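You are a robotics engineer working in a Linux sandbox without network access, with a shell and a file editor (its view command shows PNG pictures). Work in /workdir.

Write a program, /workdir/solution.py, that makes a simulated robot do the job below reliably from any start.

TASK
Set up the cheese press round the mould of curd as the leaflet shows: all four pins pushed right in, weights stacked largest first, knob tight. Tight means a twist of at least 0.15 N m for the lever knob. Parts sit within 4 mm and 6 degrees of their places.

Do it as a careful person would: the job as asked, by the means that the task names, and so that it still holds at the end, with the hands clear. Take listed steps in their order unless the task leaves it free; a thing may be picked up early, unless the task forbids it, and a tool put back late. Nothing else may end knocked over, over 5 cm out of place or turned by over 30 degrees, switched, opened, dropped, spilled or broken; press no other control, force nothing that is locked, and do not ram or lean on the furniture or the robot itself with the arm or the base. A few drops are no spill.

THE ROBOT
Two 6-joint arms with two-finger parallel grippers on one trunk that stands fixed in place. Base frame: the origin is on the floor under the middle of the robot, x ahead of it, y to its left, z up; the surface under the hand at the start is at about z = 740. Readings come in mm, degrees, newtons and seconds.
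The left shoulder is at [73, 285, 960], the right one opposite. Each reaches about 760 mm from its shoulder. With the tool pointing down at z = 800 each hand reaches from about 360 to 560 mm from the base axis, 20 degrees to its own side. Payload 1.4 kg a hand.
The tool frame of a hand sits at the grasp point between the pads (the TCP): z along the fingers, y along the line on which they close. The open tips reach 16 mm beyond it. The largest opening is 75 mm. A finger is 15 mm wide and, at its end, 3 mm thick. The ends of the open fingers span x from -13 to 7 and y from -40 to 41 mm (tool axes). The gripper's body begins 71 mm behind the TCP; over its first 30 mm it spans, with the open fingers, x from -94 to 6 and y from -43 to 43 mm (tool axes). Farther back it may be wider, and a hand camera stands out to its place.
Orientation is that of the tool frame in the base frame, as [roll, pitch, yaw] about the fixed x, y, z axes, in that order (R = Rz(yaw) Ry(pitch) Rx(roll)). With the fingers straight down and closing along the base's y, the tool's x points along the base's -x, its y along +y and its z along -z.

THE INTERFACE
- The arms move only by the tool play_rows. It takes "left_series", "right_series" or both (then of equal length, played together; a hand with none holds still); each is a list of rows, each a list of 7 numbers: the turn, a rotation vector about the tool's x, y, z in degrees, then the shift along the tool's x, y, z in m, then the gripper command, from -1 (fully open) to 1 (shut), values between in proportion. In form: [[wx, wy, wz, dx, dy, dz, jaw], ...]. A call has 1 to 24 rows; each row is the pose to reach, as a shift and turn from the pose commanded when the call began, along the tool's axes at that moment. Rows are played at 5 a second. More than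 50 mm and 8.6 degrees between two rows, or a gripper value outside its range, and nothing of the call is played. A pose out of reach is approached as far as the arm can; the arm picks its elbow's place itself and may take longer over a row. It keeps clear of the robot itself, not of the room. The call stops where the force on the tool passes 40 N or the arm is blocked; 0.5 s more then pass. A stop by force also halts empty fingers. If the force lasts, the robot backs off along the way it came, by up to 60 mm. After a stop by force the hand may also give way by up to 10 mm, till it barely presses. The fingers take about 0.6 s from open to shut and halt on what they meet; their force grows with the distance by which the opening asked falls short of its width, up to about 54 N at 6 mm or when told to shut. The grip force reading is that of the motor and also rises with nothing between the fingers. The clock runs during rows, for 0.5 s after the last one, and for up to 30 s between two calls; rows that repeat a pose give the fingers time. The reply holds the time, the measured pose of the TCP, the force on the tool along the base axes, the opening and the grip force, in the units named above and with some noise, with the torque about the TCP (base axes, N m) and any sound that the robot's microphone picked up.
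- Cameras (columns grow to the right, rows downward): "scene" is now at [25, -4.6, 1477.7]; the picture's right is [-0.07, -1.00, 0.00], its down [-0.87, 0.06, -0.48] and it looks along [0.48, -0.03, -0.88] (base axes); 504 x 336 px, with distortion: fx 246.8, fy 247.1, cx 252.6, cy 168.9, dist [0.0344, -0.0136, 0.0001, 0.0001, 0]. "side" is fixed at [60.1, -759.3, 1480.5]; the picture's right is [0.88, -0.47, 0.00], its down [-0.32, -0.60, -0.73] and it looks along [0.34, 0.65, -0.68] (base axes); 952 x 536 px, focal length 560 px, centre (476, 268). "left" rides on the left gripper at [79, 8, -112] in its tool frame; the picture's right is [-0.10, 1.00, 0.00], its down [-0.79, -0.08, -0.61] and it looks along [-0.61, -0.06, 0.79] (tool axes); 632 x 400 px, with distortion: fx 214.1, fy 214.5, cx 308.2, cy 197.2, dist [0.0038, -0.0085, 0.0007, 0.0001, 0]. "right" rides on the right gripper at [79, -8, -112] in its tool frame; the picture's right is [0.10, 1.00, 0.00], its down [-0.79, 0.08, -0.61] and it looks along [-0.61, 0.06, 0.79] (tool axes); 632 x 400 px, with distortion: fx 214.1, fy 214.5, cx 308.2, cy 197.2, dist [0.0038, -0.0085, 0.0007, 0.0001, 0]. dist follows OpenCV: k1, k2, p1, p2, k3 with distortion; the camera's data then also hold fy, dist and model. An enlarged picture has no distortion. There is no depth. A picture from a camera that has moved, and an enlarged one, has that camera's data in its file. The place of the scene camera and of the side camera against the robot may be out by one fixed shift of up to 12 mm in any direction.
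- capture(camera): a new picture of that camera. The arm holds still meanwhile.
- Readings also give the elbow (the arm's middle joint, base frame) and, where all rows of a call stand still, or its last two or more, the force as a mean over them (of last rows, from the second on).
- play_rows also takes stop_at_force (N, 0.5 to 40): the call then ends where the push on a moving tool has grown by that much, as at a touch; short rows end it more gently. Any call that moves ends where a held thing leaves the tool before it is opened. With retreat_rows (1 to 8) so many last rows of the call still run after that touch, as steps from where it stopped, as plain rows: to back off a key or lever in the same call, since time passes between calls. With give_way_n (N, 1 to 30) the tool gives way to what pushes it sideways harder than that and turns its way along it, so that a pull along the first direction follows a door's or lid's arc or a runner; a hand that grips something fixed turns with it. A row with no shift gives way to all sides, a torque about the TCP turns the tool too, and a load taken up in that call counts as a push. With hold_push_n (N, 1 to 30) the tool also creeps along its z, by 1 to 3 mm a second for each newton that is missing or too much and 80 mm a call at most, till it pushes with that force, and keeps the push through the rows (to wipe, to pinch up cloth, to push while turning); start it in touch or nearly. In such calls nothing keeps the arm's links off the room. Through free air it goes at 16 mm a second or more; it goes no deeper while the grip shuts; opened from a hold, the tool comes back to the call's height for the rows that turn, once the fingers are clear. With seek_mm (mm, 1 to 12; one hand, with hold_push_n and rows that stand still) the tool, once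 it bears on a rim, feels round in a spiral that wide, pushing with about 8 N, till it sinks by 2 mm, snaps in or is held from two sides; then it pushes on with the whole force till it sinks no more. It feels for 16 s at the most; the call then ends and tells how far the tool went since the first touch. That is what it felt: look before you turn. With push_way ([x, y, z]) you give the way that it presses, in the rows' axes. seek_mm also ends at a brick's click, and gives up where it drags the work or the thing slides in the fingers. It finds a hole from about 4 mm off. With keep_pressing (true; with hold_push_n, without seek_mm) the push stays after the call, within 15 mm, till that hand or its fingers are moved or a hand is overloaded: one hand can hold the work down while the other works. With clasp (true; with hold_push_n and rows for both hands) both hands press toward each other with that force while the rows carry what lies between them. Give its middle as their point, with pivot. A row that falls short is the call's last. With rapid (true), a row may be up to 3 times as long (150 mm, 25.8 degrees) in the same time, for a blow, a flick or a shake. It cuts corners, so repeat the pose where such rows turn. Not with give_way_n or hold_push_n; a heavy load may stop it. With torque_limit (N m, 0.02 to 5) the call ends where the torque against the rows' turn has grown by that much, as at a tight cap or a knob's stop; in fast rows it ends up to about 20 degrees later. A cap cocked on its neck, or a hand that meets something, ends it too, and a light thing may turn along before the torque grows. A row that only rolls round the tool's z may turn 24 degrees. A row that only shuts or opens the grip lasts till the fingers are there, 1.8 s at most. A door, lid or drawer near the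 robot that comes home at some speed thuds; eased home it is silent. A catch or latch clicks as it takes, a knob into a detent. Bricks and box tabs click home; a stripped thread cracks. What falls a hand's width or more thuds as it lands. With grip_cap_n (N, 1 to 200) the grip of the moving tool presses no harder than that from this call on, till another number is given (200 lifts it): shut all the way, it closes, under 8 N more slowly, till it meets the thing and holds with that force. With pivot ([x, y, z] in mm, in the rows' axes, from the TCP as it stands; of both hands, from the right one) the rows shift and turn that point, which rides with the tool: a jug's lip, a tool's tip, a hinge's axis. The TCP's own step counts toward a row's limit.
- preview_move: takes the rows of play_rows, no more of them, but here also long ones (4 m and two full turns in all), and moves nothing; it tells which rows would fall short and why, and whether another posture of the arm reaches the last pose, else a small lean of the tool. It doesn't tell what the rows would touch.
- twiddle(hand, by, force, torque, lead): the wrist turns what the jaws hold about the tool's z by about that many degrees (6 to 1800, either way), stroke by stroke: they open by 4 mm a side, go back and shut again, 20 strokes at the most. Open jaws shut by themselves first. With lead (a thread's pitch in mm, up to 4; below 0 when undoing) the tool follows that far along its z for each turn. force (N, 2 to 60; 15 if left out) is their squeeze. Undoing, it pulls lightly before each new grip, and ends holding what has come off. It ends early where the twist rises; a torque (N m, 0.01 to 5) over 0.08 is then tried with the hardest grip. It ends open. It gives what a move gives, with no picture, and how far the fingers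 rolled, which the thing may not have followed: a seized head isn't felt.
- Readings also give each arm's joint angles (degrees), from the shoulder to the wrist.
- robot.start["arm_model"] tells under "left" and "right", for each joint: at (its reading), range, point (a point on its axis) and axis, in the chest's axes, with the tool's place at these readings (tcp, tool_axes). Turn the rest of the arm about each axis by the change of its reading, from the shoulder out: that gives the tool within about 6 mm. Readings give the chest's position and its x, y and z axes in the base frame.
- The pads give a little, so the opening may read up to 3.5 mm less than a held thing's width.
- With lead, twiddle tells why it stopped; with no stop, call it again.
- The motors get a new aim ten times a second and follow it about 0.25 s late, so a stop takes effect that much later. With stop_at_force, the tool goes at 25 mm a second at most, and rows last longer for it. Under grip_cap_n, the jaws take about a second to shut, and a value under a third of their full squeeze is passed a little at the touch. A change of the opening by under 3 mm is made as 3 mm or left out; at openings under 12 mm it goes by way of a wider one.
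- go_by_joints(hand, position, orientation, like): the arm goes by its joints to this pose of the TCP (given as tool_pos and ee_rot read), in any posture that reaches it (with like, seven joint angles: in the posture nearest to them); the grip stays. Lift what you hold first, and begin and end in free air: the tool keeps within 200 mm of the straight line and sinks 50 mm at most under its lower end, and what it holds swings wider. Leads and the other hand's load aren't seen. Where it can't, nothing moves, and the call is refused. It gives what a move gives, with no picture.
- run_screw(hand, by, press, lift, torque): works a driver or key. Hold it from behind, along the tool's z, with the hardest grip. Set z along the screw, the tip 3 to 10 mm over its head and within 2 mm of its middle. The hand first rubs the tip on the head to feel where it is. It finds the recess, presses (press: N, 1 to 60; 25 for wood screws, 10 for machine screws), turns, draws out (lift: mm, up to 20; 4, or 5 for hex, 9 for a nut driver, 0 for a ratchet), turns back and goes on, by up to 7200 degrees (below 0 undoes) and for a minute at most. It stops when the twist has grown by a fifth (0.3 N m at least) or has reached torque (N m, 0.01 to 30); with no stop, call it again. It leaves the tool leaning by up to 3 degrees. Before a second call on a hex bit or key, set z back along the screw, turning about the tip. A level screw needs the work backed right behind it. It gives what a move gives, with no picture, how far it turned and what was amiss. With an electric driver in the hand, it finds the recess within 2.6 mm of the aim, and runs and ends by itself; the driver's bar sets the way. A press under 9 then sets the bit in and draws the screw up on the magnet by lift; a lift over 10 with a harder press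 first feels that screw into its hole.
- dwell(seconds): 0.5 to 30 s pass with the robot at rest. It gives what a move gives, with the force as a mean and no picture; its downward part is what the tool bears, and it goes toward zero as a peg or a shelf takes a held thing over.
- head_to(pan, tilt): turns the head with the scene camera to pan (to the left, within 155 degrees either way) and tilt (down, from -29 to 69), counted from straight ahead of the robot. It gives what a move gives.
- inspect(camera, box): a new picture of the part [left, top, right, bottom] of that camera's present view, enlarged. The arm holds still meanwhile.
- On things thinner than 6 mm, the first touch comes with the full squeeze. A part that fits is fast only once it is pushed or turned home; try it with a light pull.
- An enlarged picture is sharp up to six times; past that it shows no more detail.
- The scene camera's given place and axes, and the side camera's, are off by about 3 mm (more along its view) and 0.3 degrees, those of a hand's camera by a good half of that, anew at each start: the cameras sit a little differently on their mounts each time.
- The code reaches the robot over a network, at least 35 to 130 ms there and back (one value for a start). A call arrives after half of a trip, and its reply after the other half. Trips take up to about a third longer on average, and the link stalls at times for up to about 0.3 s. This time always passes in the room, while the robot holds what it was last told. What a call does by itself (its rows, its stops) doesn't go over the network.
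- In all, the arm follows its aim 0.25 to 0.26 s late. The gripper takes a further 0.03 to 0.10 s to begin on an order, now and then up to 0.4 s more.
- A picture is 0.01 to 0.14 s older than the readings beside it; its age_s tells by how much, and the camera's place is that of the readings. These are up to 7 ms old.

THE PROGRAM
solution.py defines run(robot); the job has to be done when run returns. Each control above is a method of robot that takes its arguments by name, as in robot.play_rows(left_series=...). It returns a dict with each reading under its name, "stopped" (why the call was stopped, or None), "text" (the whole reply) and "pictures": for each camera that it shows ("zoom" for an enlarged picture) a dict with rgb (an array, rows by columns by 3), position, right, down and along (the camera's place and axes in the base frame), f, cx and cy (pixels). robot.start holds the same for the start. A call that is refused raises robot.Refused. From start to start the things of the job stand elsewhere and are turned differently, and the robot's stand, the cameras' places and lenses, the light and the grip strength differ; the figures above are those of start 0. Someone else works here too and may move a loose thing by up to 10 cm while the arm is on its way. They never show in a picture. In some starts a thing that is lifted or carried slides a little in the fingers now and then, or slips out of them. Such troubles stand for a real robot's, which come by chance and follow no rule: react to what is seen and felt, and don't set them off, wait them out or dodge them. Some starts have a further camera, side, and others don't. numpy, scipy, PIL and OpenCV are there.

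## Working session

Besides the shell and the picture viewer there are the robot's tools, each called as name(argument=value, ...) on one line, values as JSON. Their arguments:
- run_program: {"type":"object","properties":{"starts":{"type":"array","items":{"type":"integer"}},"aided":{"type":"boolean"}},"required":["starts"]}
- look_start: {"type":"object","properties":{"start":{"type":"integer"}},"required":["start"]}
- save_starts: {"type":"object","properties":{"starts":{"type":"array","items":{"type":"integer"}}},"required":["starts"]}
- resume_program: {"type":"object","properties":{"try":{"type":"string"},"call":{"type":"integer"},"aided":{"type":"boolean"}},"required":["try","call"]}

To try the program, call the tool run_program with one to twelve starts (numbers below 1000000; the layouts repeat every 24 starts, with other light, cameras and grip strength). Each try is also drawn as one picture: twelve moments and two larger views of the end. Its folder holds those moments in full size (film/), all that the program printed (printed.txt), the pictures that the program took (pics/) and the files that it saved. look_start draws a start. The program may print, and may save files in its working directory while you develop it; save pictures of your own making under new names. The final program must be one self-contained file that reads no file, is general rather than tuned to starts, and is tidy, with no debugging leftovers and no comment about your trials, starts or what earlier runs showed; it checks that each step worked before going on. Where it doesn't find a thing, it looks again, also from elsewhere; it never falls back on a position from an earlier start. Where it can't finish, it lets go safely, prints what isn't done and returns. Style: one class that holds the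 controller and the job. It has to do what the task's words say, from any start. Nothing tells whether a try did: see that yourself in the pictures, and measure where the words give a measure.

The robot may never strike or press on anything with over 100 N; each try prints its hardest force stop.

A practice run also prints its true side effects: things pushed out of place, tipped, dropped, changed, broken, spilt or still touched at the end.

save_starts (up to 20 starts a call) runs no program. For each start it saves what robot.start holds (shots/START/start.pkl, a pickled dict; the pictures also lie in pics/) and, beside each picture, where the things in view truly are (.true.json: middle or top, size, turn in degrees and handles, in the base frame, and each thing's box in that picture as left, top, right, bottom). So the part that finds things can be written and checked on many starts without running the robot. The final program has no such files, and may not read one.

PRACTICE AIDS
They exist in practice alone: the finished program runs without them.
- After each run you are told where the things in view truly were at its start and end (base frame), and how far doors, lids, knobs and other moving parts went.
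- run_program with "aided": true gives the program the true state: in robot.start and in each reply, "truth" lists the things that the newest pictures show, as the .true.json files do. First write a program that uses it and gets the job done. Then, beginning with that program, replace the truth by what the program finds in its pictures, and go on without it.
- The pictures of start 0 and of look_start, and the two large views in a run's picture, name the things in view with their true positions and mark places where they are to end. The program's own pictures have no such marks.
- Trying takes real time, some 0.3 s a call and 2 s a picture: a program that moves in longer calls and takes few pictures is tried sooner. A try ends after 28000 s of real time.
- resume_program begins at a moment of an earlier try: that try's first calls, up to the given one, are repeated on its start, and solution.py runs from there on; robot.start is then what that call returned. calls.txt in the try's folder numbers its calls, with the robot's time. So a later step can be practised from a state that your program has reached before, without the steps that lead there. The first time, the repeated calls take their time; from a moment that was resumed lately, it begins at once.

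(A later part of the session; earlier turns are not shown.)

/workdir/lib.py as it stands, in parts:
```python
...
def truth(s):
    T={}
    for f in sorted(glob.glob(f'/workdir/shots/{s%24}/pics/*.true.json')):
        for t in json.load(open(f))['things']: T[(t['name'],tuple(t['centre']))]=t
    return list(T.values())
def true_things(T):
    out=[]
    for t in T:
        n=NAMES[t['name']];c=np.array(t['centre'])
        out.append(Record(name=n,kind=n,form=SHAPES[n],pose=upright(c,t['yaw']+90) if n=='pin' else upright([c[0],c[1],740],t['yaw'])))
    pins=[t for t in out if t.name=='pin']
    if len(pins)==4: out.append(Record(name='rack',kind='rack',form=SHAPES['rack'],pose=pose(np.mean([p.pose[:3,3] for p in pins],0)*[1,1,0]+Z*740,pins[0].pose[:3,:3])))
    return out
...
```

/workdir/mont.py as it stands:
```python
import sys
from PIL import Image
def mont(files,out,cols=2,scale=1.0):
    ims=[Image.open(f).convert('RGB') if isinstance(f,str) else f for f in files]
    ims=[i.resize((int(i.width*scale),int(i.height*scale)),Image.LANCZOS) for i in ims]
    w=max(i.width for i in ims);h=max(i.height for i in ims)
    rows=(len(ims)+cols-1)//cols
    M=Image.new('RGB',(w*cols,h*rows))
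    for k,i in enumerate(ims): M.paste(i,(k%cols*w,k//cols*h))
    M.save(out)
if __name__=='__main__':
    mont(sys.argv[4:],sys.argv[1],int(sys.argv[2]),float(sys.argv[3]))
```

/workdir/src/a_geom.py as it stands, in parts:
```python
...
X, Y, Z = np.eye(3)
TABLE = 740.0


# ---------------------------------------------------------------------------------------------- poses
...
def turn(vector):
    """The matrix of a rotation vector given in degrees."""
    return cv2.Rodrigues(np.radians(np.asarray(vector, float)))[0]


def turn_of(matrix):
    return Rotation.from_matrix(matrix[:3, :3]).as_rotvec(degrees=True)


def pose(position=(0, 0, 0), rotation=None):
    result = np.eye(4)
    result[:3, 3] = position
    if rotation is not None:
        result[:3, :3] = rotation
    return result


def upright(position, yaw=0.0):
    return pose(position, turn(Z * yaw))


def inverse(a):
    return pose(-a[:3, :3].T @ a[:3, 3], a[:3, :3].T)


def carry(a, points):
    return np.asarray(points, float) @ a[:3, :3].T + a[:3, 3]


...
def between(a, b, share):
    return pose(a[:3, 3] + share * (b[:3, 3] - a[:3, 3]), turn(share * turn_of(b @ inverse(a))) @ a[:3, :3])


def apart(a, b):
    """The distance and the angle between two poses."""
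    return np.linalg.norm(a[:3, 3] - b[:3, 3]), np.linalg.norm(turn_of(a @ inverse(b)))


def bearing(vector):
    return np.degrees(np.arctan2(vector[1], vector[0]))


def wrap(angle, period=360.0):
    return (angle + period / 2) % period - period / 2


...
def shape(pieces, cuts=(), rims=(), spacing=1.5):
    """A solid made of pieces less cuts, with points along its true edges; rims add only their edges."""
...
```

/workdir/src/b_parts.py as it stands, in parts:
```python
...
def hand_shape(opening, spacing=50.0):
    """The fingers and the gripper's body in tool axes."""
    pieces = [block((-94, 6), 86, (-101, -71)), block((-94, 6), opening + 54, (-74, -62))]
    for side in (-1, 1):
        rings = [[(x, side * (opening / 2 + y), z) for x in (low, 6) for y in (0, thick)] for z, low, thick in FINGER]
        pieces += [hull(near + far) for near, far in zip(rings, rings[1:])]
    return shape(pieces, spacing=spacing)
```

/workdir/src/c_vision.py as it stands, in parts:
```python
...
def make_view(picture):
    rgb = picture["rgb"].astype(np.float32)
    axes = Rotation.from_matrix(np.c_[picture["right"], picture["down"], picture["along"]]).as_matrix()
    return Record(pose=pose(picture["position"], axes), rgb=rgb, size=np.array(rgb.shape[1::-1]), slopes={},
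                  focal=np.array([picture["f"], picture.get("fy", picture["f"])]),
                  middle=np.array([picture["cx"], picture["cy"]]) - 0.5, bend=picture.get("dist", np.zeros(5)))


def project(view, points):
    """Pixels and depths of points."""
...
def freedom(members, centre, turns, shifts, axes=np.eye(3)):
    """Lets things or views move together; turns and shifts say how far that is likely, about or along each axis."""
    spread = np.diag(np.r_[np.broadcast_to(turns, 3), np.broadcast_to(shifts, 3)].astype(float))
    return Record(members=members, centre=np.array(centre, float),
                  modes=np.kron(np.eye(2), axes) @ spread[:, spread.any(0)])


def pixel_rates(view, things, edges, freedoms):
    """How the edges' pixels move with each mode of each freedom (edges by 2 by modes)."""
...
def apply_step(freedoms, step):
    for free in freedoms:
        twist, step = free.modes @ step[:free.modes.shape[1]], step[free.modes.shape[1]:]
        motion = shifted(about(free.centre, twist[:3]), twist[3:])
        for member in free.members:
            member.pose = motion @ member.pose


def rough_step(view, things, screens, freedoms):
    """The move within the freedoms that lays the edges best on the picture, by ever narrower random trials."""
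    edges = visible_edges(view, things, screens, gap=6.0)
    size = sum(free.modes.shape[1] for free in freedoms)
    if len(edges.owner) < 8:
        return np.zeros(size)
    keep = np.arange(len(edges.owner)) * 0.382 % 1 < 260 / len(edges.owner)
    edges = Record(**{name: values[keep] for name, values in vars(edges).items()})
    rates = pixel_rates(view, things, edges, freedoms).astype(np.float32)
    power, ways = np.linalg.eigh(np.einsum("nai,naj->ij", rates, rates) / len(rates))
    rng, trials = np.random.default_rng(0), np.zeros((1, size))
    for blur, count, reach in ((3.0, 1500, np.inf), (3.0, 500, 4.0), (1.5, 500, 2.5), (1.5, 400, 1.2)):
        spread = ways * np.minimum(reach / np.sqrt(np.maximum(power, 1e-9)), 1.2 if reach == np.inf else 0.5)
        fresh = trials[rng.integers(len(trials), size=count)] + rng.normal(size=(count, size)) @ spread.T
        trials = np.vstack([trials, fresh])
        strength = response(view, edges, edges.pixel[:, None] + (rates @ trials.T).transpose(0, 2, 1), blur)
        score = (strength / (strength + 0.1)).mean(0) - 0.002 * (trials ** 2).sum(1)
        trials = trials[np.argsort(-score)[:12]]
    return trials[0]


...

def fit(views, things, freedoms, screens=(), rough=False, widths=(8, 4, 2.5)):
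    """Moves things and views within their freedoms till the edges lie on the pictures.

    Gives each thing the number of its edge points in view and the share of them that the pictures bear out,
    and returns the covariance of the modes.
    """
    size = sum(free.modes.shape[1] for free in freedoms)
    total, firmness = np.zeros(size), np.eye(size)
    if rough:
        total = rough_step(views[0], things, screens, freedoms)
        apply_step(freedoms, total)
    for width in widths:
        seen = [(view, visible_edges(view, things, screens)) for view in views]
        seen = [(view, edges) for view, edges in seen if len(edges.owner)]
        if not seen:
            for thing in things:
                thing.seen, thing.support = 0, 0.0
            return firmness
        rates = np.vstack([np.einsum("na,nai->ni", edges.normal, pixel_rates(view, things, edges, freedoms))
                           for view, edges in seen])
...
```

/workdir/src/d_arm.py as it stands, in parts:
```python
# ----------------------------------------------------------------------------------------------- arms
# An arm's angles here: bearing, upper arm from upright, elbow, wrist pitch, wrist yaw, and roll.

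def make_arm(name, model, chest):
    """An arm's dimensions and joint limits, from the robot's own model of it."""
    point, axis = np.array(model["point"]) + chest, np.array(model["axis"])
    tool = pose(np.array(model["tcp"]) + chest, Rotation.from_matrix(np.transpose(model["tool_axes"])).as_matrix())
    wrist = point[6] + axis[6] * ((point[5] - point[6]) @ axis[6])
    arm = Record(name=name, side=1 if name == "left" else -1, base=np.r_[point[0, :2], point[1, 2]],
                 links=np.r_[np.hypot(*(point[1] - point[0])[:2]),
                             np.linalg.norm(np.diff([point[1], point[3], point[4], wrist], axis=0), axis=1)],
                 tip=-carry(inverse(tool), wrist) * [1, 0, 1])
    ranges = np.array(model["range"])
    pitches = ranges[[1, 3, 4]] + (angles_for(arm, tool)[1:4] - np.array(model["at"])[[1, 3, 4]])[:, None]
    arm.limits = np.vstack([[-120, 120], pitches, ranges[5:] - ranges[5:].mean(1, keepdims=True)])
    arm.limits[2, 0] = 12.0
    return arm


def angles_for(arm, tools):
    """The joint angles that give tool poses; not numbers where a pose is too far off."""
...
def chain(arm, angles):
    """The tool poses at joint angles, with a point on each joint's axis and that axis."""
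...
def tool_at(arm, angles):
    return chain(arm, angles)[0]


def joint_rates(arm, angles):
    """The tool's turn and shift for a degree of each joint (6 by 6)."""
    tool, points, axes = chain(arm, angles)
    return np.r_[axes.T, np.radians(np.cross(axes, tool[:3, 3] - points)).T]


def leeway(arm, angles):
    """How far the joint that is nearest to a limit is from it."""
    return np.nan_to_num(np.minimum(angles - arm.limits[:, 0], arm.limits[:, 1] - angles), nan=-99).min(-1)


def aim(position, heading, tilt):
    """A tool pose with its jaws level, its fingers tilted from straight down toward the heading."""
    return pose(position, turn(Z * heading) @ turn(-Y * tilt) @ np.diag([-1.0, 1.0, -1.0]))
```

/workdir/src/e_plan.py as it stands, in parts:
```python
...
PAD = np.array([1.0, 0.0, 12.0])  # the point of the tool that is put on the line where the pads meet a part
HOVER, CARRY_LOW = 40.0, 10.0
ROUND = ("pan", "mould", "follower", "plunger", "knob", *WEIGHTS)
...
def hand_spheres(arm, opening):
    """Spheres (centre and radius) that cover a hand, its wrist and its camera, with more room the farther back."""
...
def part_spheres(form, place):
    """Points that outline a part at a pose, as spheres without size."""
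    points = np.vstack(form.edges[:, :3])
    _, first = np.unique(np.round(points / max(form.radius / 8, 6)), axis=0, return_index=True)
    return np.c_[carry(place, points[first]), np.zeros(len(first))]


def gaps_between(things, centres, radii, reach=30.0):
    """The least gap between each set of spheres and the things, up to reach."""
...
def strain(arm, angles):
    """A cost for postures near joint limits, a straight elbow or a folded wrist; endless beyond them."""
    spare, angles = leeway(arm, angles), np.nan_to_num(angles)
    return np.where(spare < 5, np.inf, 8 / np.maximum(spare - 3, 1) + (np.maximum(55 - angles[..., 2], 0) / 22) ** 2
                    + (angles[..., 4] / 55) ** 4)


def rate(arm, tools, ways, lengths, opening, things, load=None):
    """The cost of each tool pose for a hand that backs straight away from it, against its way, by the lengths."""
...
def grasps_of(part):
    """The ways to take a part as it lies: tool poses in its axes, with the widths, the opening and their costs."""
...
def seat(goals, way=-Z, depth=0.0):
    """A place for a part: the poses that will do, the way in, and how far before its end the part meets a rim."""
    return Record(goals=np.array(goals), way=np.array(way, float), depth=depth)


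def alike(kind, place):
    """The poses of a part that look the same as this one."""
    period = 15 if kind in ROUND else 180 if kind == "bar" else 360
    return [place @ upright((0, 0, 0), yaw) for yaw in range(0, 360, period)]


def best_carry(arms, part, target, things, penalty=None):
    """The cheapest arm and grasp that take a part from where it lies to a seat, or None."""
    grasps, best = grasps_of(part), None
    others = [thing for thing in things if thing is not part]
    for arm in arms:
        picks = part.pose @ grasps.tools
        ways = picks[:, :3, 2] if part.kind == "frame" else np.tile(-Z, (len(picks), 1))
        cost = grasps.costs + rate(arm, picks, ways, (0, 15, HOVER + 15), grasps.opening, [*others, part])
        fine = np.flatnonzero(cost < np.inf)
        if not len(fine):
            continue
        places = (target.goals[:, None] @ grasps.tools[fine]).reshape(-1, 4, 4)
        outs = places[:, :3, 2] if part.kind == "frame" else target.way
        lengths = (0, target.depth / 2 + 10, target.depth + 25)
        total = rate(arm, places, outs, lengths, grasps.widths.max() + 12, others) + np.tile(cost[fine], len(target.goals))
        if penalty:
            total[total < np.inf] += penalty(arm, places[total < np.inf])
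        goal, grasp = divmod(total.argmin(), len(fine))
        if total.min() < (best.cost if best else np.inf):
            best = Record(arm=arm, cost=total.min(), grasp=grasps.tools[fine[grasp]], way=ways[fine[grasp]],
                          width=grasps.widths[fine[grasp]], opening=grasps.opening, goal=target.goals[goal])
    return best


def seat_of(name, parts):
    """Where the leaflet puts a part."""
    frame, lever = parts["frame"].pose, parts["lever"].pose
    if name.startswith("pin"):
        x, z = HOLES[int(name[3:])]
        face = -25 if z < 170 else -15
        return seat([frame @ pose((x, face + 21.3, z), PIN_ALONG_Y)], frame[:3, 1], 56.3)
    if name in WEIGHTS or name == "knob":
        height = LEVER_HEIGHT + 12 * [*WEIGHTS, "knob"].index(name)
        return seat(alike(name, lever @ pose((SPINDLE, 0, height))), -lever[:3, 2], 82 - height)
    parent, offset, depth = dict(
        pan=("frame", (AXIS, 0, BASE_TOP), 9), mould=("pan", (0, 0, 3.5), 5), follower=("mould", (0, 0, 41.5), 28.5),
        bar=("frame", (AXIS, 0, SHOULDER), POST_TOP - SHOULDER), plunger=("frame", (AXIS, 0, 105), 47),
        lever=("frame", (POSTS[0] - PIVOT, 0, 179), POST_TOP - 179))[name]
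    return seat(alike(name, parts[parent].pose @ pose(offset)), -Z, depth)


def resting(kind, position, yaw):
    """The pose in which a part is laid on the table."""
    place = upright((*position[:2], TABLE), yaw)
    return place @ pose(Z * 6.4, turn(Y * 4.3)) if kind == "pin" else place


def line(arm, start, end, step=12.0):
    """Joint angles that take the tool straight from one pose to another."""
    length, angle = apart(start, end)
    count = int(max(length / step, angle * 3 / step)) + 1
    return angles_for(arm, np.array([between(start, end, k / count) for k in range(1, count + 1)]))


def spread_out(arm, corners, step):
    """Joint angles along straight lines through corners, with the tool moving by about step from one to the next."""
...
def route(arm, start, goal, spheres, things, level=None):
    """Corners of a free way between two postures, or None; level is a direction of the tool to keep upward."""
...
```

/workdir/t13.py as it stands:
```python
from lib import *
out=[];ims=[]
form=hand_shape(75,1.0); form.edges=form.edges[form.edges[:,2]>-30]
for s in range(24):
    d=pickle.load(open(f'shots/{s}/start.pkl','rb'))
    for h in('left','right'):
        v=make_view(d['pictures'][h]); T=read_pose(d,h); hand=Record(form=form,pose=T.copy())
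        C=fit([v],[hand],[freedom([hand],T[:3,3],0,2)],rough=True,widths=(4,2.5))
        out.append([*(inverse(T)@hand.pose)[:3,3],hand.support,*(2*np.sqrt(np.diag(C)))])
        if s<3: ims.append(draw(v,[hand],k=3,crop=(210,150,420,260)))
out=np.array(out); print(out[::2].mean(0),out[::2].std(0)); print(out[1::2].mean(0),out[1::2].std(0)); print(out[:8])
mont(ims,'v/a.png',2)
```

View /workdir/v/a.png

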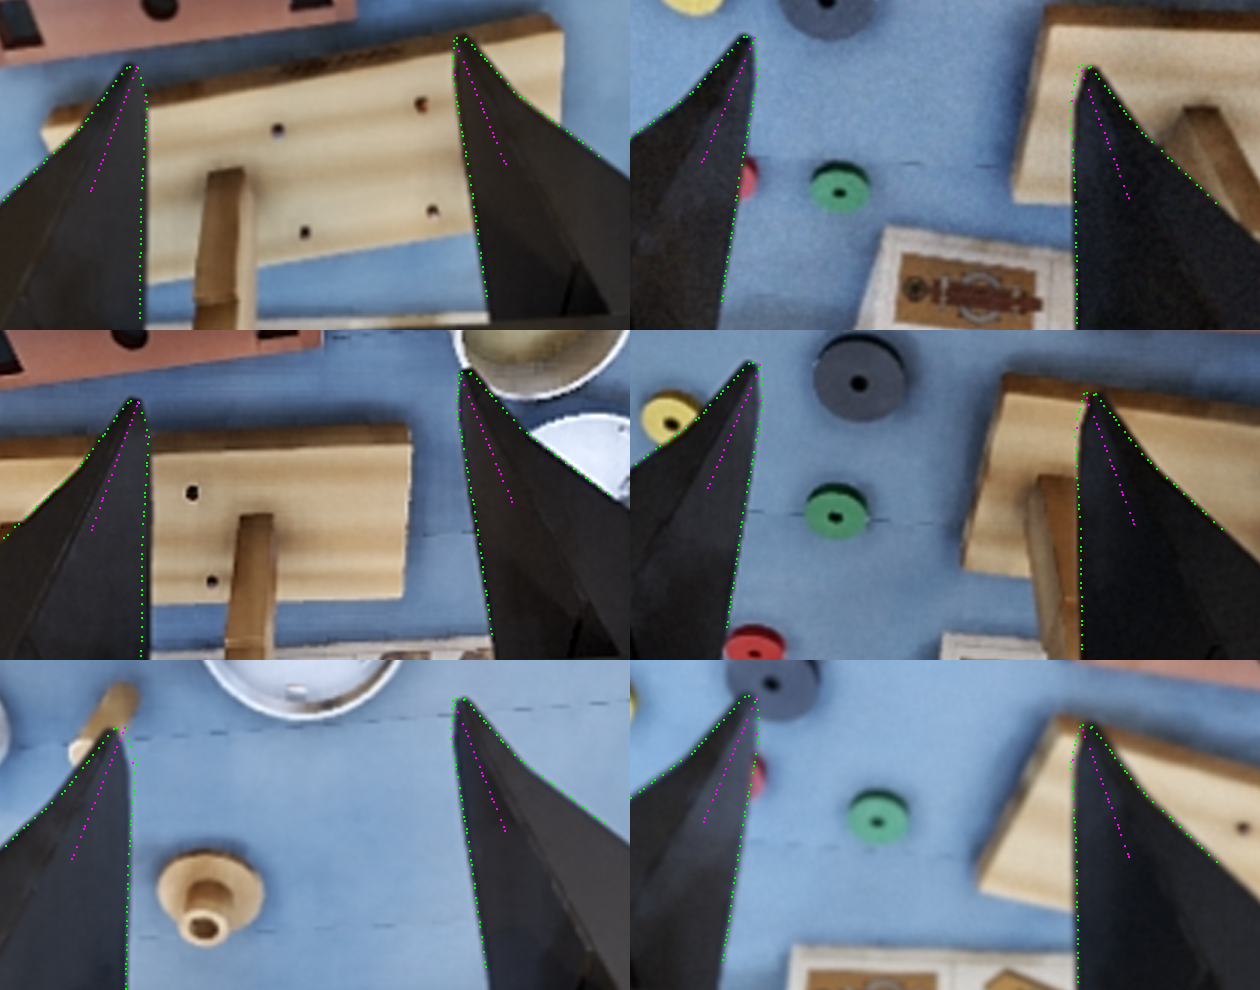

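```bash
cd /workdir && sed -i 's/hand_shape(75,1.0)/hand_shape(73.7,1.0)/' t13.py && python t13.py | head -2 && python - <<'E'
s=open('src/c_vision.py').read()
s=s.replace('''    if len(edges.owner) < 8:
        return np.zeros(size)
    keep = np.arange(len(edges.owner)) * 0.382 % 1 < 260 / len(edges.owner)
''','''    keep = pixel_rates(view, things, edges, freedoms).any((1, 2))
    if keep.sum() < 8:
        return np.zeros(size)
    keep &= np.arange(len(keep)) * 0.382 % 1 < 260 / keep.sum()
''')
s=s.replace('''def fit(views, things, freedoms, screens=(), rough=False, widths=(8, 4, 2.5)):
    """Moves things and views within their freedoms till the edges lie on the pictures.

''','''def fit(views, things, freedoms, screens=(), rough=0, widths=(8, 4, 2.5)):
    """Moves things and views within their freedoms till the edges lie on the pictures.

    The first few freedoms, as many as rough says, are searched widely one by one before all are refined together.
''')
s=s.replace('''    if rough:
        total = rough_step(views[0], things, screens, freedoms)
        apply_step(freedoms, total)
''','''    for free, first in zip(freedoms[:rough], np.cumsum([0] + [free.modes.shape[1] for free in freedoms])):
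        step = rough_step(views[0], things, screens, [free])
        apply_step([free], step)
        total[first:first + len(step)] = step
''')
open('src/c_vision.py','w').write(s)
s=open('src/d_arm.py').read()
s=s.replace('''    tool, points, axes = chain(arm, angles)
    return np.r_[axes.T, np.radians(np.cross(axes, tool[:3, 3] - points)).T]
''','''    tools, points, axes = chain(arm, angles)
    return np.concatenate([axes, np.radians(np.cross(axes, tools[..., None, :3, 3] - points))], -1).swapaxes(-1, -2)


def torques(arm, angles, force, point):
    """The joint torques (N m) that balance a force at a point of the tool."""
    tools, points, axes = chain(arm, angles)
    return np.cross(axes, (tools[..., :3, :] @ np.r_[point, 1])[..., None, :] - points) @ force / 1000


def fault_rates(arm, angles, mass, centre):
    """How far the joints truly stand from their readings for a unit of each fault (6 by 21).

    The faults: offsets that hold near the present posture, lasting offsets, the give of three joints under
    load, and shifts of the base and of the tool.
    """
    tools, points, axes = chain(arm, angles)
    load = torques(arm, angles, -9.81 * Z * mass, centre) - [0, 6.5, 4.5, 0.5, 0, 0]
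    for joint, weight in ((2, 12.0), (3, 5.0), (4, 14.0)):
        lever = np.cross(axes[..., :joint, :], points[..., joint:joint + 1, :] - points[..., :joint, :])
        load[..., :joint] -= lever[..., 2] * weight / 1000
    shifts = np.linalg.inv(joint_rates(arm, angles))[..., 3:]
    same = np.broadcast_to(np.eye(6), shifts.shape[:-1] + (6,))
    return np.concatenate([same, same, (same * load[..., None])[..., 1:4], shifts, shifts @ tools[..., :3, :3]], -1)


def belief(mean, spread):
    return Record(mean=np.array(mean, float), cov=np.diag(np.square(spread, dtype=float)))


def loosen(state, spread, first=0):
    span = np.arange(first, first + len(spread))
    state.cov[span, span] += np.square(spread)
''')
s=s.replace('''# An arm's angles here: bearing, upper arm from upright, elbow, wrist pitch, wrist yaw, and roll.
''','''# An arm's angles here: bearing, upper arm from upright, elbow, wrist pitch, wrist yaw, and roll.

STIFFNESS = np.radians([80, 80, 80, 10, 10, 10])  # N m for each degree that a joint is off its command
FRICTION = np.array([0.35, 1.3, 1.1, 1.05, 0.72, 0.6])  # how far a command must lead for the joint to move
PLAY = np.array([0.2, 0.17, 0.08, 0.08, 0.09, 0.07])  # how far a link trails its motor

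''')
s=s.replace('''    arm.limits[2, 0] = 12.0
''','''    arm.limits[2, 0] = 12.0
    arm.faults = belief(np.r_[np.zeros(12), 0.07, 0.3, 0.3, np.zeros(6)],
                        np.r_[np.full(6, 0.2), 0.6, 1.0, 1.5, 1.3, 1.5, 1.2, 0.07, 0.35, 0.5, 5, 5, 2, 2, 2, 2])
    arm.drag = belief(np.r_[np.zeros(6), FRICTION, 0], np.r_[np.full(6, 0.4), 0.25 * FRICTION, 0])  # sag, friction, kg
''')
open('src/d_arm.py','w').write(s)
E
cat > src/g_control.py <<'E'


# ------------------------------------------------------------------------------------------ the robot

MASS = dict(frame=1.0, pan=0.12, mould=0.25, follower=0.05, bar=0.11, pin=0.04, plunger=0.02, lever=0.15, knob=0.03,
            black=0.22, red=0.17, green=0.13, yellow=0.1)
ORDER = ("pan", "mould", "follower", "bar", "pin0", "pin1", "plunger", "lever", "pin2", "pin3", *WEIGHTS, "knob")


class CheesePress:
    """The controller of the two arms, and the job."""

    def __init__(self, robot):
        self.robot, start = robot, robot.start
        self.parts, self.fixtures = {}, [Record(kind="robot", form=SHAPES["robot"], pose=pose())]
        self.arms = [make_arm(name, start["arm_model"][name], np.array(start["chest position"]))
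                     for name in ("left", "right")]
        for arm in self.arms:
            arm.command = self.read_pose(start, arm)
            arm.motor = arm.link = angles_for(arm, arm.command)
            arm.opening, arm.jaw, arm.held, arm.centre, arm.lens_shift = 75.0, -1.0, None, np.zeros(3), np.zeros(3)

    @property
    def things(self):
        return [*self.parts.values(), *self.fixtures]

    def others(self, *left_out):
        return [thing for thing in self.things if not any(thing is other for other in left_out)]

    # ---- moving an arm

    @staticmethod
    def read_pose(reply, arm):
        rotation = Rotation.from_euler("xyz", reply[f"{arm.name}_ee_rot"], degrees=True)
        return pose(reply[f"{arm.name}_tool_pos"], rotation.as_matrix())

    def note(self, reply, mover=None, path=()):
        """Takes in a reply's readings; the links follow the motors through the play along the mover's path."""
        for arm in self.arms:
            motor = angles_for(arm, self.read_pose(reply, arm))
            for angles in [*(path + motor - path[-1] if arm is mover else ()), motor]:
                arm.link = np.clip(arm.link, angles - PLAY, angles + PLAY)
            moved = np.linalg.norm(motor - arm.motor)
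            kept = np.r_[np.full(6, np.exp(-moved / 30)), np.ones(15)]
            arm.faults.mean *= kept
            arm.faults.cov *= np.outer(kept, kept)
            loosen(arm.faults, 0.2 * np.sqrt(1 - kept[:6] ** 2))
            arm.motor, arm.opening = motor, reply[f"{arm.name}_opening"]
            if arm.held:
                arm.held.pose = self.tool(arm) @ arm.in_hand
        return reply

    @staticmethod
    def fault(arm, angles):
        return fault_rates(arm, angles, arm.drag.mean[12], arm.centre) @ arm.faults.mean

    def angles(self, arm):
        """Where the joints truly stand."""
        return arm.link + self.fault(arm, arm.link)

    def tool(self, arm):
        return tool_at(arm, self.angles(arm))

    def play(self, arm, commands):
        """Sends joint angles as rows, with more rows between them where a step would be too long."""
        tools, last, reply = [], arm.command, None
        for tool in tool_at(arm, np.array(commands)):
            length, angle = apart(last, tool)
            count = int(max(length / 48, angle / 8.3)) + 1
            tools += [between(last, tool, k / count) for k in range(1, count + 1)]
            last = tool
        for first in range(0, len(tools), 24):
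            moves = [inverse(arm.command) @ tool for tool in tools[first:first + 24]]
            rows = [[*map(float, turn_of(move)), *map(float, move[:3, 3] / 1000), arm.jaw] for move in moves]
            reply = self.robot.play_rows(**{f"{arm.name}_series": rows})
            arm.command = arm.command @ moves[-1]
            arm.command[:3, :3] = turn(turn_of(arm.command))
            if reply["stopped"]:
                self.note(reply)
                arm.command = self.read_pose(reply, arm)
                raise Trouble(f"the {arm.name} arm was stopped: {reply['stopped']}")
        return reply

    def drive(self, arm, path, push=None, free=True):
        """Follows true joint angles, leading each joint by its friction, play and sag; free moves refine those.

        A push is a force that the tool is to exert at its pads on top of that.
        """
        if not np.isfinite(path).all():
            raise Trouble(f"the {arm.name} arm can't reach")
        links = path - self.fault(arm, path - self.fault(arm, path))
        link, way, motors, ways = arm.link, np.zeros(6), [], []
        for goal in links:
            moving = np.abs(goal - link) > 0.04
            link, way = np.where(moving, goal, link), np.where(moving, np.sign(goal - link), way)
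            motors.append(np.where(way == 0, arm.motor, link + way * PLAY))
            ways.append(way)
        motors, ways = np.array(motors), np.array(ways)
        per_kg = torques(arm, path, 9.81 * Z, arm.centre) / STIFFNESS
        commands = motors + arm.drag.mean[:6] + ways * arm.drag.mean[6:12] + per_kg * arm.drag.mean[12]
        if push is not None:
            commands += torques(arm, path, push, PAD) / STIFFNESS
        travel = np.linalg.norm(motors[-1] - arm.motor)
        self.note(self.play(arm, [*commands, commands[-1]]), arm, motors)
        loosen(arm.drag, np.r_[np.full(6, min(0.04 + 0.012 * travel, 0.35)), FRICTION * min(0.02 + 0.004 * travel, 0.12)])
        if free and way.any():
            rates = np.c_[np.eye(6), np.diag(way), per_kg[-1]][way != 0]
            gain = arm.drag.cov @ rates.T @ np.linalg.inv(rates @ arm.drag.cov @ rates.T + 0.015 * np.eye(len(rates)))
            arm.drag.mean += gain @ (motors[-1] - arm.motor)[way != 0]
            arm.drag.cov -= gain @ rates @ arm.drag.cov
            arm.drag.mean[6:12] = np.clip(arm.drag.mean[6:12], 0.3 * FRICTION, 2.5 * FRICTION)

    def slide(self, arm, tool, step=12.0, **how):
        """Takes the tool straight to a pose, slowing down at the end."""
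        path = line(arm, self.tool(arm), tool, step)
        last = path[-2] if len(path) > 1 else self.angles(arm)
        self.drive(arm, np.vstack([path[:-1], last + np.outer((0.6, 0.9, 1), path[-1] - last)]), **how)

    def settle(self, arm, tool, point=PAD, within=0.7, tries=6):
        """Brings a point of the tool to its place at a tool pose, with the tool turned about right."""
        if apart(self.tool(arm), tool)[0] > 4 or apart(self.tool(arm), tool)[1] > 2:
            self.slide(arm, tool)
        for _ in range(tries):
            now, angles = self.tool(arm), self.angles(arm)
            miss = np.r_[turn_of(tool @ inverse(now)), carry(tool, point) - carry(now, point)]
            if np.linalg.norm(miss[3:]) < within and np.linalg.norm(miss[:3]) < max(0.8, within / 2):
                break
            rates = joint_rates(arm, angles)
            rates[3:] += np.cross(np.radians(rates[:3].T), now[:3, :3] @ point).T
            weights = np.array([1.2, 1.2, 1.2, 3, 3, 3])
            rates *= weights[:, None]
            step = np.linalg.solve(rates.T @ rates + np.eye(6), rates.T @ (miss * weights))
            self.drive(arm, np.array([angles + step] * 2))

    def spheres(self, arm, opening=None):
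        rows = hand_spheres(arm, max(arm.opening, opening or 0))
        return np.vstack([rows, part_spheres(arm.held.form, arm.in_hand)]) if arm.held else rows

    def travel(self, arm, tool, opening=None):
        """Takes the tool to a pose along a free way, with empty jaws going to an opening meanwhile."""
        goal, spheres = angles_for(arm, tool), self.spheres(arm, opening)
        level = arm.in_hand[:3, 2] if arm.held and arm.held.kind == "mould" else None
        if leeway(arm, goal) < 1:
            raise Trouble(f"the {arm.name} arm can't reach")
        corners = route(arm, self.angles(arm), goal, spheres, self.others(arm.held), level)
        if corners is None:
            raise Trouble(f"no free way for the {arm.name} arm")
        if opening:
            arm.jaw = 1 - opening / 37.5
        path = spread_out(arm, corners, 28)[0]
        path = np.vstack([path[0], path, path[-1], path[-1]])
        self.drive(arm, (path[:-2] + 2 * path[1:-1] + path[2:]) / 4)

    def rest(self, arm, rows=1):
        """Takes the lead off the joints, so that the arm stays where it is without pressing on anything."""
        self.drive(arm, np.array([self.angles(arm)] * rows), free=False)

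    def set_jaws(self, arm, opening):
        arm.jaw = 1 - min(opening, 75) / 37.5
        self.rest(arm, 5)

    def park(self, arm):
        if arm.side * arm.motor[0] < 80:
            self.travel(arm, aim((60, arm.side * 560, 980), arm.side * 90, 10), 75)

    # ---- looking

    def calibrate_lens(self, arm, picture, reply):
        """Finds how far a hand's camera sits from where it is said to, from the open fingers in its picture."""
        view, tool = make_view(picture), self.read_pose(reply, arm)
        fingers = Record(form=hand_shape(reply[f"{arm.name}_opening"] - 1.3, 1.0), pose=tool.copy())
        fingers.form.edges = fingers.form.edges[fingers.form.edges[:, 2] > -30]
        fit([view], [fingers], [freedom([fingers], tool[:3, 3], 0, 2)], rough=1, widths=(4, 2.5))
        if fingers.support > 0.4:
            arm.lens_shift = -carry(inverse(tool), fingers.pose[:3, 3])

    def hand_view(self, arm, points=None):
        """A picture from a hand, enlarged round the points if any are given, placed where the hand truly is."""
        if points is None:
            reply = self.robot.capture(camera=arm.name)
            view = make_view(reply["pictures"][arm.name])
        else:
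            pixels = project(Record(**{**vars(arm.lens), "pose": self.tool(arm) @ arm.lens.pose}), points)[0]
            low, high = pixels.min(0), pixels.max(0)
            half = arm.lens.size / 2 * np.clip(((high - low + 30) / arm.lens.size).max(), 0.4, 1)
            middle = np.clip((low + high) / 2, half, arm.lens.size - half)
            reply = self.robot.inspect(camera=arm.name, box=[int(v) for v in np.r_[middle - half, middle + half]])
            view = make_view(reply["pictures"]["zoom"])
        self.note(reply)
        view.pose = self.tool(arm) @ pose(arm.lens_shift) @ inverse(self.read_pose(reply, arm)) @ view.pose
        return view

    def look(self, arm, focus=None, points=None, seated=False):
        """Fits the hand, what it holds and the things about it to a new picture from that hand.

        The part in focus is searched for more widely, and in all directions if it has just been seated.
        """
        view = self.hand_view(arm, points)
        loosen(arm.faults, np.full(6, 0.12))
        hand = Record(form=hand_shape(arm.opening), pose=self.tool(arm))
        before, centre = hand.pose.copy(), hand.pose[:3, 3]
        rates = joint_rates(arm, arm.link) @ fault_rates(arm, arm.link, arm.drag.mean[12], arm.centre)
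        prior = rates @ arm.faults.cov @ rates.T
        modes = np.linalg.cholesky(prior)
        freedoms = [Record(members=[view, hand, arm.held], centre=centre.copy(), modes=modes)]
        if arm.held:
            freedoms.append(freedom([arm.held], carry(before, PAD), (1.5, 3, 2), (2, 1, 2), before[:3, :3]))
        if focus:
            turns, shifts = ((1.5, 1.5, 1.5), (1.5, 1.5, 3)) if seated else ((0, 0, 2), (3, 3, 0))
            freedoms.append(freedom([focus], carry(focus.pose, focus.form.centre), turns, shifts))
        rough = len(freedoms)
        frame = self.parts["frame"]
        groups = [[frame, *[part for part in self.parts.values() if part.mounted]]]
        groups += [[thing] for thing in self.others(*groups[0]) if thing.kind not in ("robot", "leaflet")]
        for group in groups:
            if group[0] is not arm.held:
                freedoms.append(freedom(group, group[0].pose[:3, 3], (0, 0, 0.7), (1.2, 1.2, 0)))
        shown = [thing for thing in self.things if thing.kind not in ("robot", "leaflet")]
        posterior = modes @ fit([view], shown, freedoms, [hand], rough, (6, 4, 2.5))[:6, :6] @ modes.T
        gain = arm.faults.cov @ rates.T @ np.linalg.inv(prior)
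        for _ in range(3):
            now = self.tool(arm)
            arm.faults.mean += gain @ np.r_[turn_of(hand.pose @ inverse(now)), (hand.pose - now)[:3, 3]]
        arm.faults.cov -= gain @ (prior - posterior) @ gain.T
        if arm.held:
            arm.in_hand = inverse(hand.pose) @ arm.held.pose
        return view, hand
E
python - <<'E'
s=open('/workdir/src/a_geom.py').read()
s=s.replace('''TABLE = 740.0
''','''TABLE = 740.0
Trouble = type("Trouble", (Exception,), {"__doc__": "A step went wrong and has to be taken up anew."})
''')
open('/workdir/src/a_geom.py','w').write(s)
E
```

```text
[-0.88  0.43  0.09  0.57  0.21  0.1   0.55] [1.62 1.19 1.75 0.04 0.01 0.   0.03]
[-0.47 -0.66  0.31  0.6   0.2   0.1   0.53] [1.5  1.59 1.17 0.04 0.01 0.   0.02]
```

```bash
cd /workdir && python - <<'E'
s=open('src/e_plan.py').read()
a=s.index('def best_carry'); b=s.index('def seat_of')
s=s[:a]+'''def leg_costs(arm, grasps, target, things, opening, wanted=True):
    """For each grasp, the least cost of coming to a seat with it and leaving, and the goal that gives it."""
    costs = np.full((len(target.goals), len(grasps.tools)), np.inf)
    wanted = np.broadcast_to(wanted, costs.shape)
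    if wanted.any():
        lengths = (0, target.depth / 2 + 10, target.depth + 25)
        costs[wanted] = rate(arm, (target.goals[:, None] @ grasps.tools)[wanted], target.way, lengths, opening, things)
    return costs.min(0), costs.argmin(0)


def pick_costs(arm, part, grasps, things):
    return grasps.costs + leg_costs(arm, grasps, seat([part.pose], depth=HOVER - 25), [*things, part], grasps.opening)[0]


def best_carry(arms, part, target, things):
    """The cheapest arm and grasp that take a part from where it lies to a seat, or None."""
    grasps, best = grasps_of(part), None
    for arm in arms:
        picks = pick_costs(arm, part, grasps, things)
        places, goals = leg_costs(arm, grasps, target, things, grasps.widths[0] + 12, picks < np.inf)
        k = (picks + places).argmin()
        if picks[k] + places[k] < (best.cost if best else np.inf):
            best = Record(arm=arm, cost=picks[k] + places[k], grasp=grasps.tools[k], way=-Z, width=grasps.widths[k],
                          opening=grasps.opening, goal=target.goals[goals[k]])
    return best


def copy_at(thing, place):
    return Record(**{**vars(thing), "pose": place})


def free_spots(part, things, on_table):
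    """Poses in which a part can lie on the table with room about it."""
    yaws = [0] if part.kind in ROUND else range(-90, 90 if part.kind == "bar" else 270, 30)
    spots = np.array([resting(part.kind, (x, y), yaw)
                      for x in range(240, 620, 30) for y in range(-690, 700, 30) for yaw in yaws])
    points = np.einsum("nij,mj->nmi", spots[:, :3, :3], part_spheres(part.form, pose())[:, :3]) + spots[:, None, :3, 3]
    fine = on_table(points).all(1)
    return spots[fine][gaps_between(things, points[fine], 0.0, 40.0) > 32]


def best_relay(arms, part, target, things, spots, later=None):
    """The cheapest carry to a spot from which the part can go on to its seat, among the things as they are later."""
    laid, later = copy_at(part, resting(part.kind, (0, 0), 0)), later or things
    first, second = grasps_of(part), grasps_of(laid)
    there, onward = np.full((2, len(spots)), np.inf)
    for arm in arms:
        seats = leg_costs(arm, second, target, later, second.widths[0] + 12)[0] if target else 0
        for total, grasps, costs in ((there, first, pick_costs(arm, part, first, things)),
                                     (onward, second, second.costs + seats)):
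            for k in np.flatnonzero(costs < costs.min() + 2.5):
                np.minimum(total, costs[k] + strain(arm, angles_for(arm, spots @ grasps.tools[k])), out=total)
    guess = there + onward + np.linalg.norm(spots[:, :3, 3] - part.pose[:3, 3], axis=1) / 500
    best = None
    for _ in range(25):
        k = guess.argmin()
        if guess[k] >= (best.cost - 1.0 if best else np.inf):
            break
        plan = best_carry(arms, part, seat(alike(part.kind, spots[k])), things)
        rest = plan and best_carry(arms, copy_at(part, spots[k]), target or seat([spots[k]]), later)
        if rest and plan.cost + rest.cost < (best.cost if best else np.inf):
            best, plan.cost = plan, plan.cost + rest.cost
        guess += 0.6 * (np.linalg.norm(spots[:, :3, 3] - spots[k, :3, 3], axis=1) < 50)
        guess[k] = np.inf
    return best


def frame_ways(start, stand):
    """Lists of poses that take the frame to its stand: it is shifted first if it has to be turned round."""
    yaw = bearing(start[:, 0])
    change, shift = wrap(bearing(stand[:, 0]) - yaw), stand[:3, 3] - start[:3, 3]
    shares = np.linspace(0, 1, int(np.linalg.norm(shift) / 20) + 2)
    if abs(change) < 45:
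        return [np.array([upright(start[:3, 3] + share * shift, yaw + share * change) for share in shares])]
    return [np.array([upright(start[:3, 3] + share * shift, yaw) for share in shares]
                     + [upright(stand[:3, 3], yaw + angle) for angle in np.linspace(0, total, int(abs(total) / 8) + 2)[1:]])
            for total in (change, change - 360 * np.sign(change)) if abs(total) < 215]


def frame_gaps(places, thing):
    """How near the frame's base comes to a thing at each of its places."""
    base = np.array([(x, y, 8) for x in np.linspace(-160, 160, 17) for y in np.linspace(-75, 75, 9)])
    return gaps_between([thing], np.einsum("nij,mj->nmi", places[:, :3, :3], base) + places[:, None, :3, 3], 0.0, 40.0)


def best_stand(arms, frame, things):
    """Where the frame should stand for the hands to reach all of it, at little cost in clearing the way."""
    stands = np.array([frame.pose] + [upright((x, y, TABLE), yaw) for x in range(385, 480, 15)
                                      for y in range(-120, 280, 15) for yaw in range(-120, -59, 10)])
    needs = [[aim((AXIS, 0, 255), heading, tilt) for heading in (0, 180) for tilt in (28, 35, 42)]] * 3
    needs += [[aim((x, -95, z + 5), 90, tilt) for tilt in (32, 42)] for x, z in HOLES]
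    needs += [[aim((120, 0, 305), heading, tilt) for heading in range(0, 181, 30) for tilt in (25, 35)]] * 2
    cost = sum(np.min([strain(arm, angles_for(arm, stands[:, None] @ tools)).min(1) for arm in arms], 0) for tools in needs)
    cost += np.r_[0, 2 + np.linalg.norm(stands[1:, :3, 3] - frame.pose[:3, 3], axis=1) / 200]
    cost += np.abs(wrap(np.degrees(np.arctan2(stands[:, 1, 0], stands[:, 0, 0])) + 90)) / 40
    best = Record(cost=np.inf)
    for k in np.argsort(cost):
        if cost[k] >= best.cost:
            break
        way = np.vstack(frame_ways(frame.pose, stands[k]))
        gaps = [(thing, frame_gaps(way, thing)) for thing in things]
        blocking = [thing for thing, gap in gaps if gap.min() < min(18, gap[0] - 1) or gap[-1] < min(28, gap[0] - 1)]
        total = cost[k] + sum(50 if thing.kind in ("rack", "pin", "leaflet", "robot") else 1.2 for thing in blocking)
        if total < best.cost:
            best = Record(cost=total, pose=stands[k], way=way, blocking=blocking)
    return best


def best_haul(arms, frame, stand, things):
    """The arm and grasp that take the frame farthest toward its stand, with the poses that it goes through."""
    grasps, best = grasps_of(frame), None
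    picks = frame.pose @ grasps.tools
    for arm, way in itertools.product(arms, frame_ways(frame.pose, stand)):
        costs = grasps.costs + rate(arm, picks, picks[:, :3, 2], (0, 20, HOVER + 20), grasps.opening, [*things, frame])
        for k in np.flatnonzero(costs < np.inf):
            tools = way @ grasps.tools[k]
            along = rate(arm, tools, tools[:, :3, 2], (0, HOVER), grasps.opening, things)
            angles = angles_for(arm, tools)
            along[leeway(arm, angles - [0, 4, 3, 11, 0, 0]) < 2] = np.inf
            along = np.maximum.accumulate(along)
            left = len(way) - 1 - np.arange(len(way))
            total = costs[k] + along + 4 * (left > 0) + 0.5 * left
            total[:min(3, len(way) - 1)] = np.inf
            if total.min() < (best.cost if best else np.inf):
                best = Record(arm=arm, cost=total.min(), grasp=grasps.tools[k], way=picks[k, :3, 2], width=grasps.widths[k],
                              opening=grasps.opening, places=way[:total.argmin() + 1])
    return best


'''+s[b:]
s=s.replace('HOVER, CARRY_LOW = 40.0, 10.0','HOVER = 55.0')
open('src/e_plan.py','w').write(s)
E
cat >> lib.py <<'E'
ORDER = ("pan", "mould", "follower", "bar", "pin0", "pin1", "plunger", "lever", "pin2", "pin3", *WEIGHTS, "knob")
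def true_world(s):
    T=true_things(truth(s)); parts={}; fx=[Record(kind='robot',form=SHAPES['robot'],pose=pose())]; k=0
    for t in T:
        t.mounted=False
        if t.kind=='rack': fx.append(t)
        elif t.kind=='pin': t.name='pin%d'%k; parts[t.name]=t; k+=1
        else: parts[t.name]=t
    return parts,fx
def tilt_of(T): return np.degrees(np.arctan2(-T[2,0],-T[2,2]))
E
cat > t14.py <<'E'
from lib import *
import time
st=pickle.load(open('shots/0/start.pkl','rb'))
arms=[make_arm(h,st['arm_model'][h],np.array(st['chest position'])) for h in('left','right')]
on_table=lambda p:(p[...,0]>255)&(p[...,0]<650)&(abs(p[...,1])<640)
for s in map(int,sys.argv[1:]):
    t0=time.time(); parts,fx=true_world(s); out=[]
    oth=lambda *l:[t for t in [*parts.values(),*fx] if not any(t is o for o in l)]
    fr=parts['frame']; S=best_stand(arms,fr,oth(fr))
    out.append('stand %d,%d,%d c%.1f'%(*S.pose[:2,3],bearing(S.pose[:,0]),S.cost))
    show=lambda n,p,P:'%s:%s%d/%.1f'%(n,p.arm.name[0].upper(),round(tilt_of(P@p.grasp)),p.cost) if p else n+':NONE'
    for b in S.blocking:
        if b.kind in('rack','pin'): out.append('BLOCK '+b.kind); continue
        ghost=copy_at(fr,S.pose); spots=free_spots(b,oth(b)+[copy_at(fr,w) for w in S.way[::3]]+[ghost],on_table)
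        tg=seat_of(b.name,{**parts,'frame':ghost}) if b.name in('bar','lever') else None
        p=best_relay(arms,b,tg,oth(b),spots,oth(b,fr)+[ghost]); out.append(show('>'+b.name,p,b.pose))
        if p: b.pose=p.goal; out[-1]+='@%d,%d'%tuple(p.goal[:2,3])
    for _ in range(5):
        if apart(fr.pose,S.pose)[0]<10 and apart(fr.pose,S.pose)[1]<4: break
        p=best_haul(arms,fr,S.pose,oth(fr)); out.append(show('haul',p,fr.pose))
        if not p: break
        fr.pose=p.places[-1]; out[-1]+='(%s,%d)'%('A' if p.grasp[0,3]<-30 else 'B',bearing(fr.pose[:,0]))
    fr.pose=S.pose
    for n in ORDER:
        b=parts[n]; tg=seat_of(n,parts); p=best_carry(arms,b,tg,oth(b))
        if not p or p.cost>7:
            r=best_relay(arms,b,tg,oth(b),free_spots(b,oth(b),on_table))
            if r and (not p or r.cost+2<p.cost):
                out.append(show('>'+n,r,b.pose)); b.pose=r.goal; p=best_carry(arms,b,tg,oth(b))
        out.append(show(n[:4],p,b.pose)); b.pose=p.goal if p else tg.goals[0]
    print(s,' '.join(out),'%.0fs'%(time.time()-t0),flush=True)
E
export OMP_NUM_THREADS=1; (python t14.py 0 1 2 7 10 12 > o1.txt 2>&1 &) ; python t14.py 15 16 18 20 22 23; sleep 5; cat o1.txt
```

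```text
15 stand 475,-60,-119 c8.6 >mould:L25/1.6@450,210 >bar:R20/4.4@300,-450 >lever:L20/5.9@300,240 haul:R50/8.9(B,-167) haul:L50/1.1(B,-119) pan:L30/1.2 moul:L30/1.2 foll:L35/1.1 bar:R35/2.6 >pin0:R15/3.2 pin0:L35/1.5 pin1:R25/1.5 plun:L40/1.5 leve:R30/4.0 >pin2:R20/3.4 pin2:L35/1.7 pin3:R25/1.7 blac:R30/1.4 red:R45/1.8 gree:R35/1.5 yell:R30/1.4 knob:R35/1.1 79s
16 stand 460,-105,-100 c6.5 >bar:R20/4.3@390,-570 haul:R50/1.1(B,-100) pan:L30/1.1 moul:L30/1.1 foll:L35/1.3 bar:R35/2.5 pin0:R30/1.6 pin1:R25/1.4 plun:R40/1.3 leve:R30/4.2 pin2:R35/1.9 pin3:R25/1.4 blac:R30/1.3 red:R35/1.5 gree:R50/2.6 yell:R30/1.4 knob:R35/1.1 14s
18 stand 475,-120,-100 c8.0 >bar:R20/4.6@420,-540 >black:R20/3.3@300,-270 haul:R50/1.1(B,-100) pan:L50/1.8 moul:L35/1.2 foll:L40/1.4 bar:R35/2.9 pin0:R25/1.8 pin1:R20/1.7 plun:L45/1.7 leve:R30/4.6 >pin2:R15/3.3 pin2:R30/1.7 pin3:R15/1.9 blac:R30/1.6 red:R30/1.4 gree:R35/1.5 yell:R30/1.4 knob:R40/1.3 20s
20 stand 460,225,-70 c7.6 >bar:L20/5.2@510,510 haul:L50/1.2(B,-70) pan:L45/3.1 moul:L25/1.0 foll:L40/1.4 bar:L25/3.0 pin0:L20/1.6 pin1:L20/1.7 plun:L40/1.3 leve:L20/3.0 >pin2:L20/3.1 pin2:L30/1.6 pin3:L25/2.3 blac:L35/1.4 red:L50/2.6 gree:L40/1.6 yell:L40/1.6 knob:L45/1.4 22s
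22 stand 460,240,-119 c7.9 >bar:NONE haul:L50/1.0(B,-119) pan:L45/1.9 moul:L25/1.0 foll:L25/1.0 bar:NONE >pin0:L10/3.0 pin0:L20/1.3 >pin1:L10/3.1 pin1:L25/1.3 plun:L30/1.0 leve:L-15/4.1 >pin2:R10/3.4 pin2:L30/1.6 >pin3:R10/3.4 pin3:L35/1.6 blac:L30/1.4 red:R50/2.0 gree:L35/1.5 yell:L30/1.4 knob:R50/1.9 28s
23 stand 445,240,-59 c7.0 >bar:R40/9.9@450,-210 haul:L50/10.4(B,11) haul:L30/2.5(B,-59) pan:L30/1.3 moul:L25/1.0 foll:L25/1.0 >bar:L45/5.5 bar:L25/2.0 >pin0:L5/3.2 pin0:L20/1.4 >pin1:L5/3.4 pin1:L20/1.4 plun:L30/1.0 leve:L25/2.3 >pin2:R0/3.8 pin2:L30/1.6 >pin3:R0/3.8 pin3:L30/1.6 blac:L35/1.3 red:L50/2.7 gree:L40/1.6 yell:L35/1.5 knob:L50/6.9 80s
0 stand 471,-17,-89 c4.2 pan:L30/1.1 moul:R30/1.0 foll:L25/1.2 bar:L40/4.2 >pin0:R0/3.6 pin0:L30/1.3 >pin1:R0/3.5 pin1:R25/1.3 plun:L30/1.4 leve:L45/4.0 >pin2:R0/3.8 pin2:L30/1.6 pin3:R25/1.7 blac:R30/1.5 red:R35/1.4 gree:R35/1.4 yell:R30/1.6 knob:R35/1.2 7s
1 stand 475,-45,-119 c5.7 >bar:R20/4.3@360,-480 haul:R50/9.0(B,-166) haul:L50/1.1(B,-119) pan:L25/1.2 moul:R30/1.0 foll:L30/1.3 bar:R35/2.6 >pin0:R5/3.2 pin0:L20/1.4 >pin1:R0/3.7 pin1:R20/1.5 plun:R35/1.2 >lever:L15/5.7 leve:R30/3.9 >pin2:R0/4.0 pin2:L30/1.6 >pin3:R-10/4.4 pin3:R20/1.8 blac:R30/1.3 red:R50/2.0 gree:R30/1.4 yell:R30/1.4 knob:R30/1.0 52s
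2 stand 475,-45,-110 c6.1 >bar:R20/4.7@450,-540 haul:L60/0.8(B,-110) pan:L25/1.2 moul:R30/1.1 foll:L30/1.0 bar:R35/3.0 >pin0:R5/3.2 pin0:L25/1.3 >pin1:R5/3.3 pin1:R20/1.4 plun:L40/1.4 leve:R30/4.4 >pin2:R5/3.7 pin2:L30/1.5 >pin3:R0/3.7 pin3:R25/1.5 blac:R30/1.3 red:R30/1.4 gree:R30/1.4 yell:R30/1.4 knob:R40/1.3 12s
7 stand 460,270,-119 c7.2 >bar:R40/5.2@510,-60 haul:L50/1.1(B,-119) pan:L35/1.3 moul:L25/1.0 foll:L25/1.0 bar:L35/3.0 >pin0:R0/3.5 pin0:L25/1.3 >pin1:R0/3.5 pin1:L25/1.3 plun:L25/1.0 leve:L-15/3.8 >pin2:R5/3.4 pin2:L30/1.6 pin3:L5/3.0 blac:L30/1.3 red:R50/2.2 gree:L30/1.4 yell:L40/1.6 knob:R50/2.1 24s
10 stand 430,210,-59 c6.6 >bar:L25/4.5@510,600 haul:L50/1.5(B,-59) pan:L25/1.1 moul:L25/1.0 foll:L25/1.0 bar:L30/1.9 >pin0:L5/3.2 pin0:L20/1.4 >pin1:L5/3.2 pin1:L20/1.4 plun:L50/2.1 leve:L30/2.3 >pin2:R5/3.5 pin2:L30/1.7 pin3:L5/3.1 blac:L35/1.3 red:L50/2.0 gree:L50/2.4 yell:L35/1.5 knob:R50/2.9 22s
12 stand 475,-45,-70 c4.8 haul:R60/0.9(B,-70) pan:L30/1.1 moul:L25/1.1 foll:L25/1.2 bar:L35/2.7 >pin0:R-10/4.0 pin0:R25/1.4 >pin1:R0/3.6 pin1:R25/1.3 plun:L35/1.2 leve:L35/2.7 >pin2:R5/3.8 pin2:R30/1.6 pin3:R25/1.8 blac:R35/1.9 red:R35/1.5 gree:R35/1.5 yell:R35/1.5 knob:R40/1.3 7s
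```

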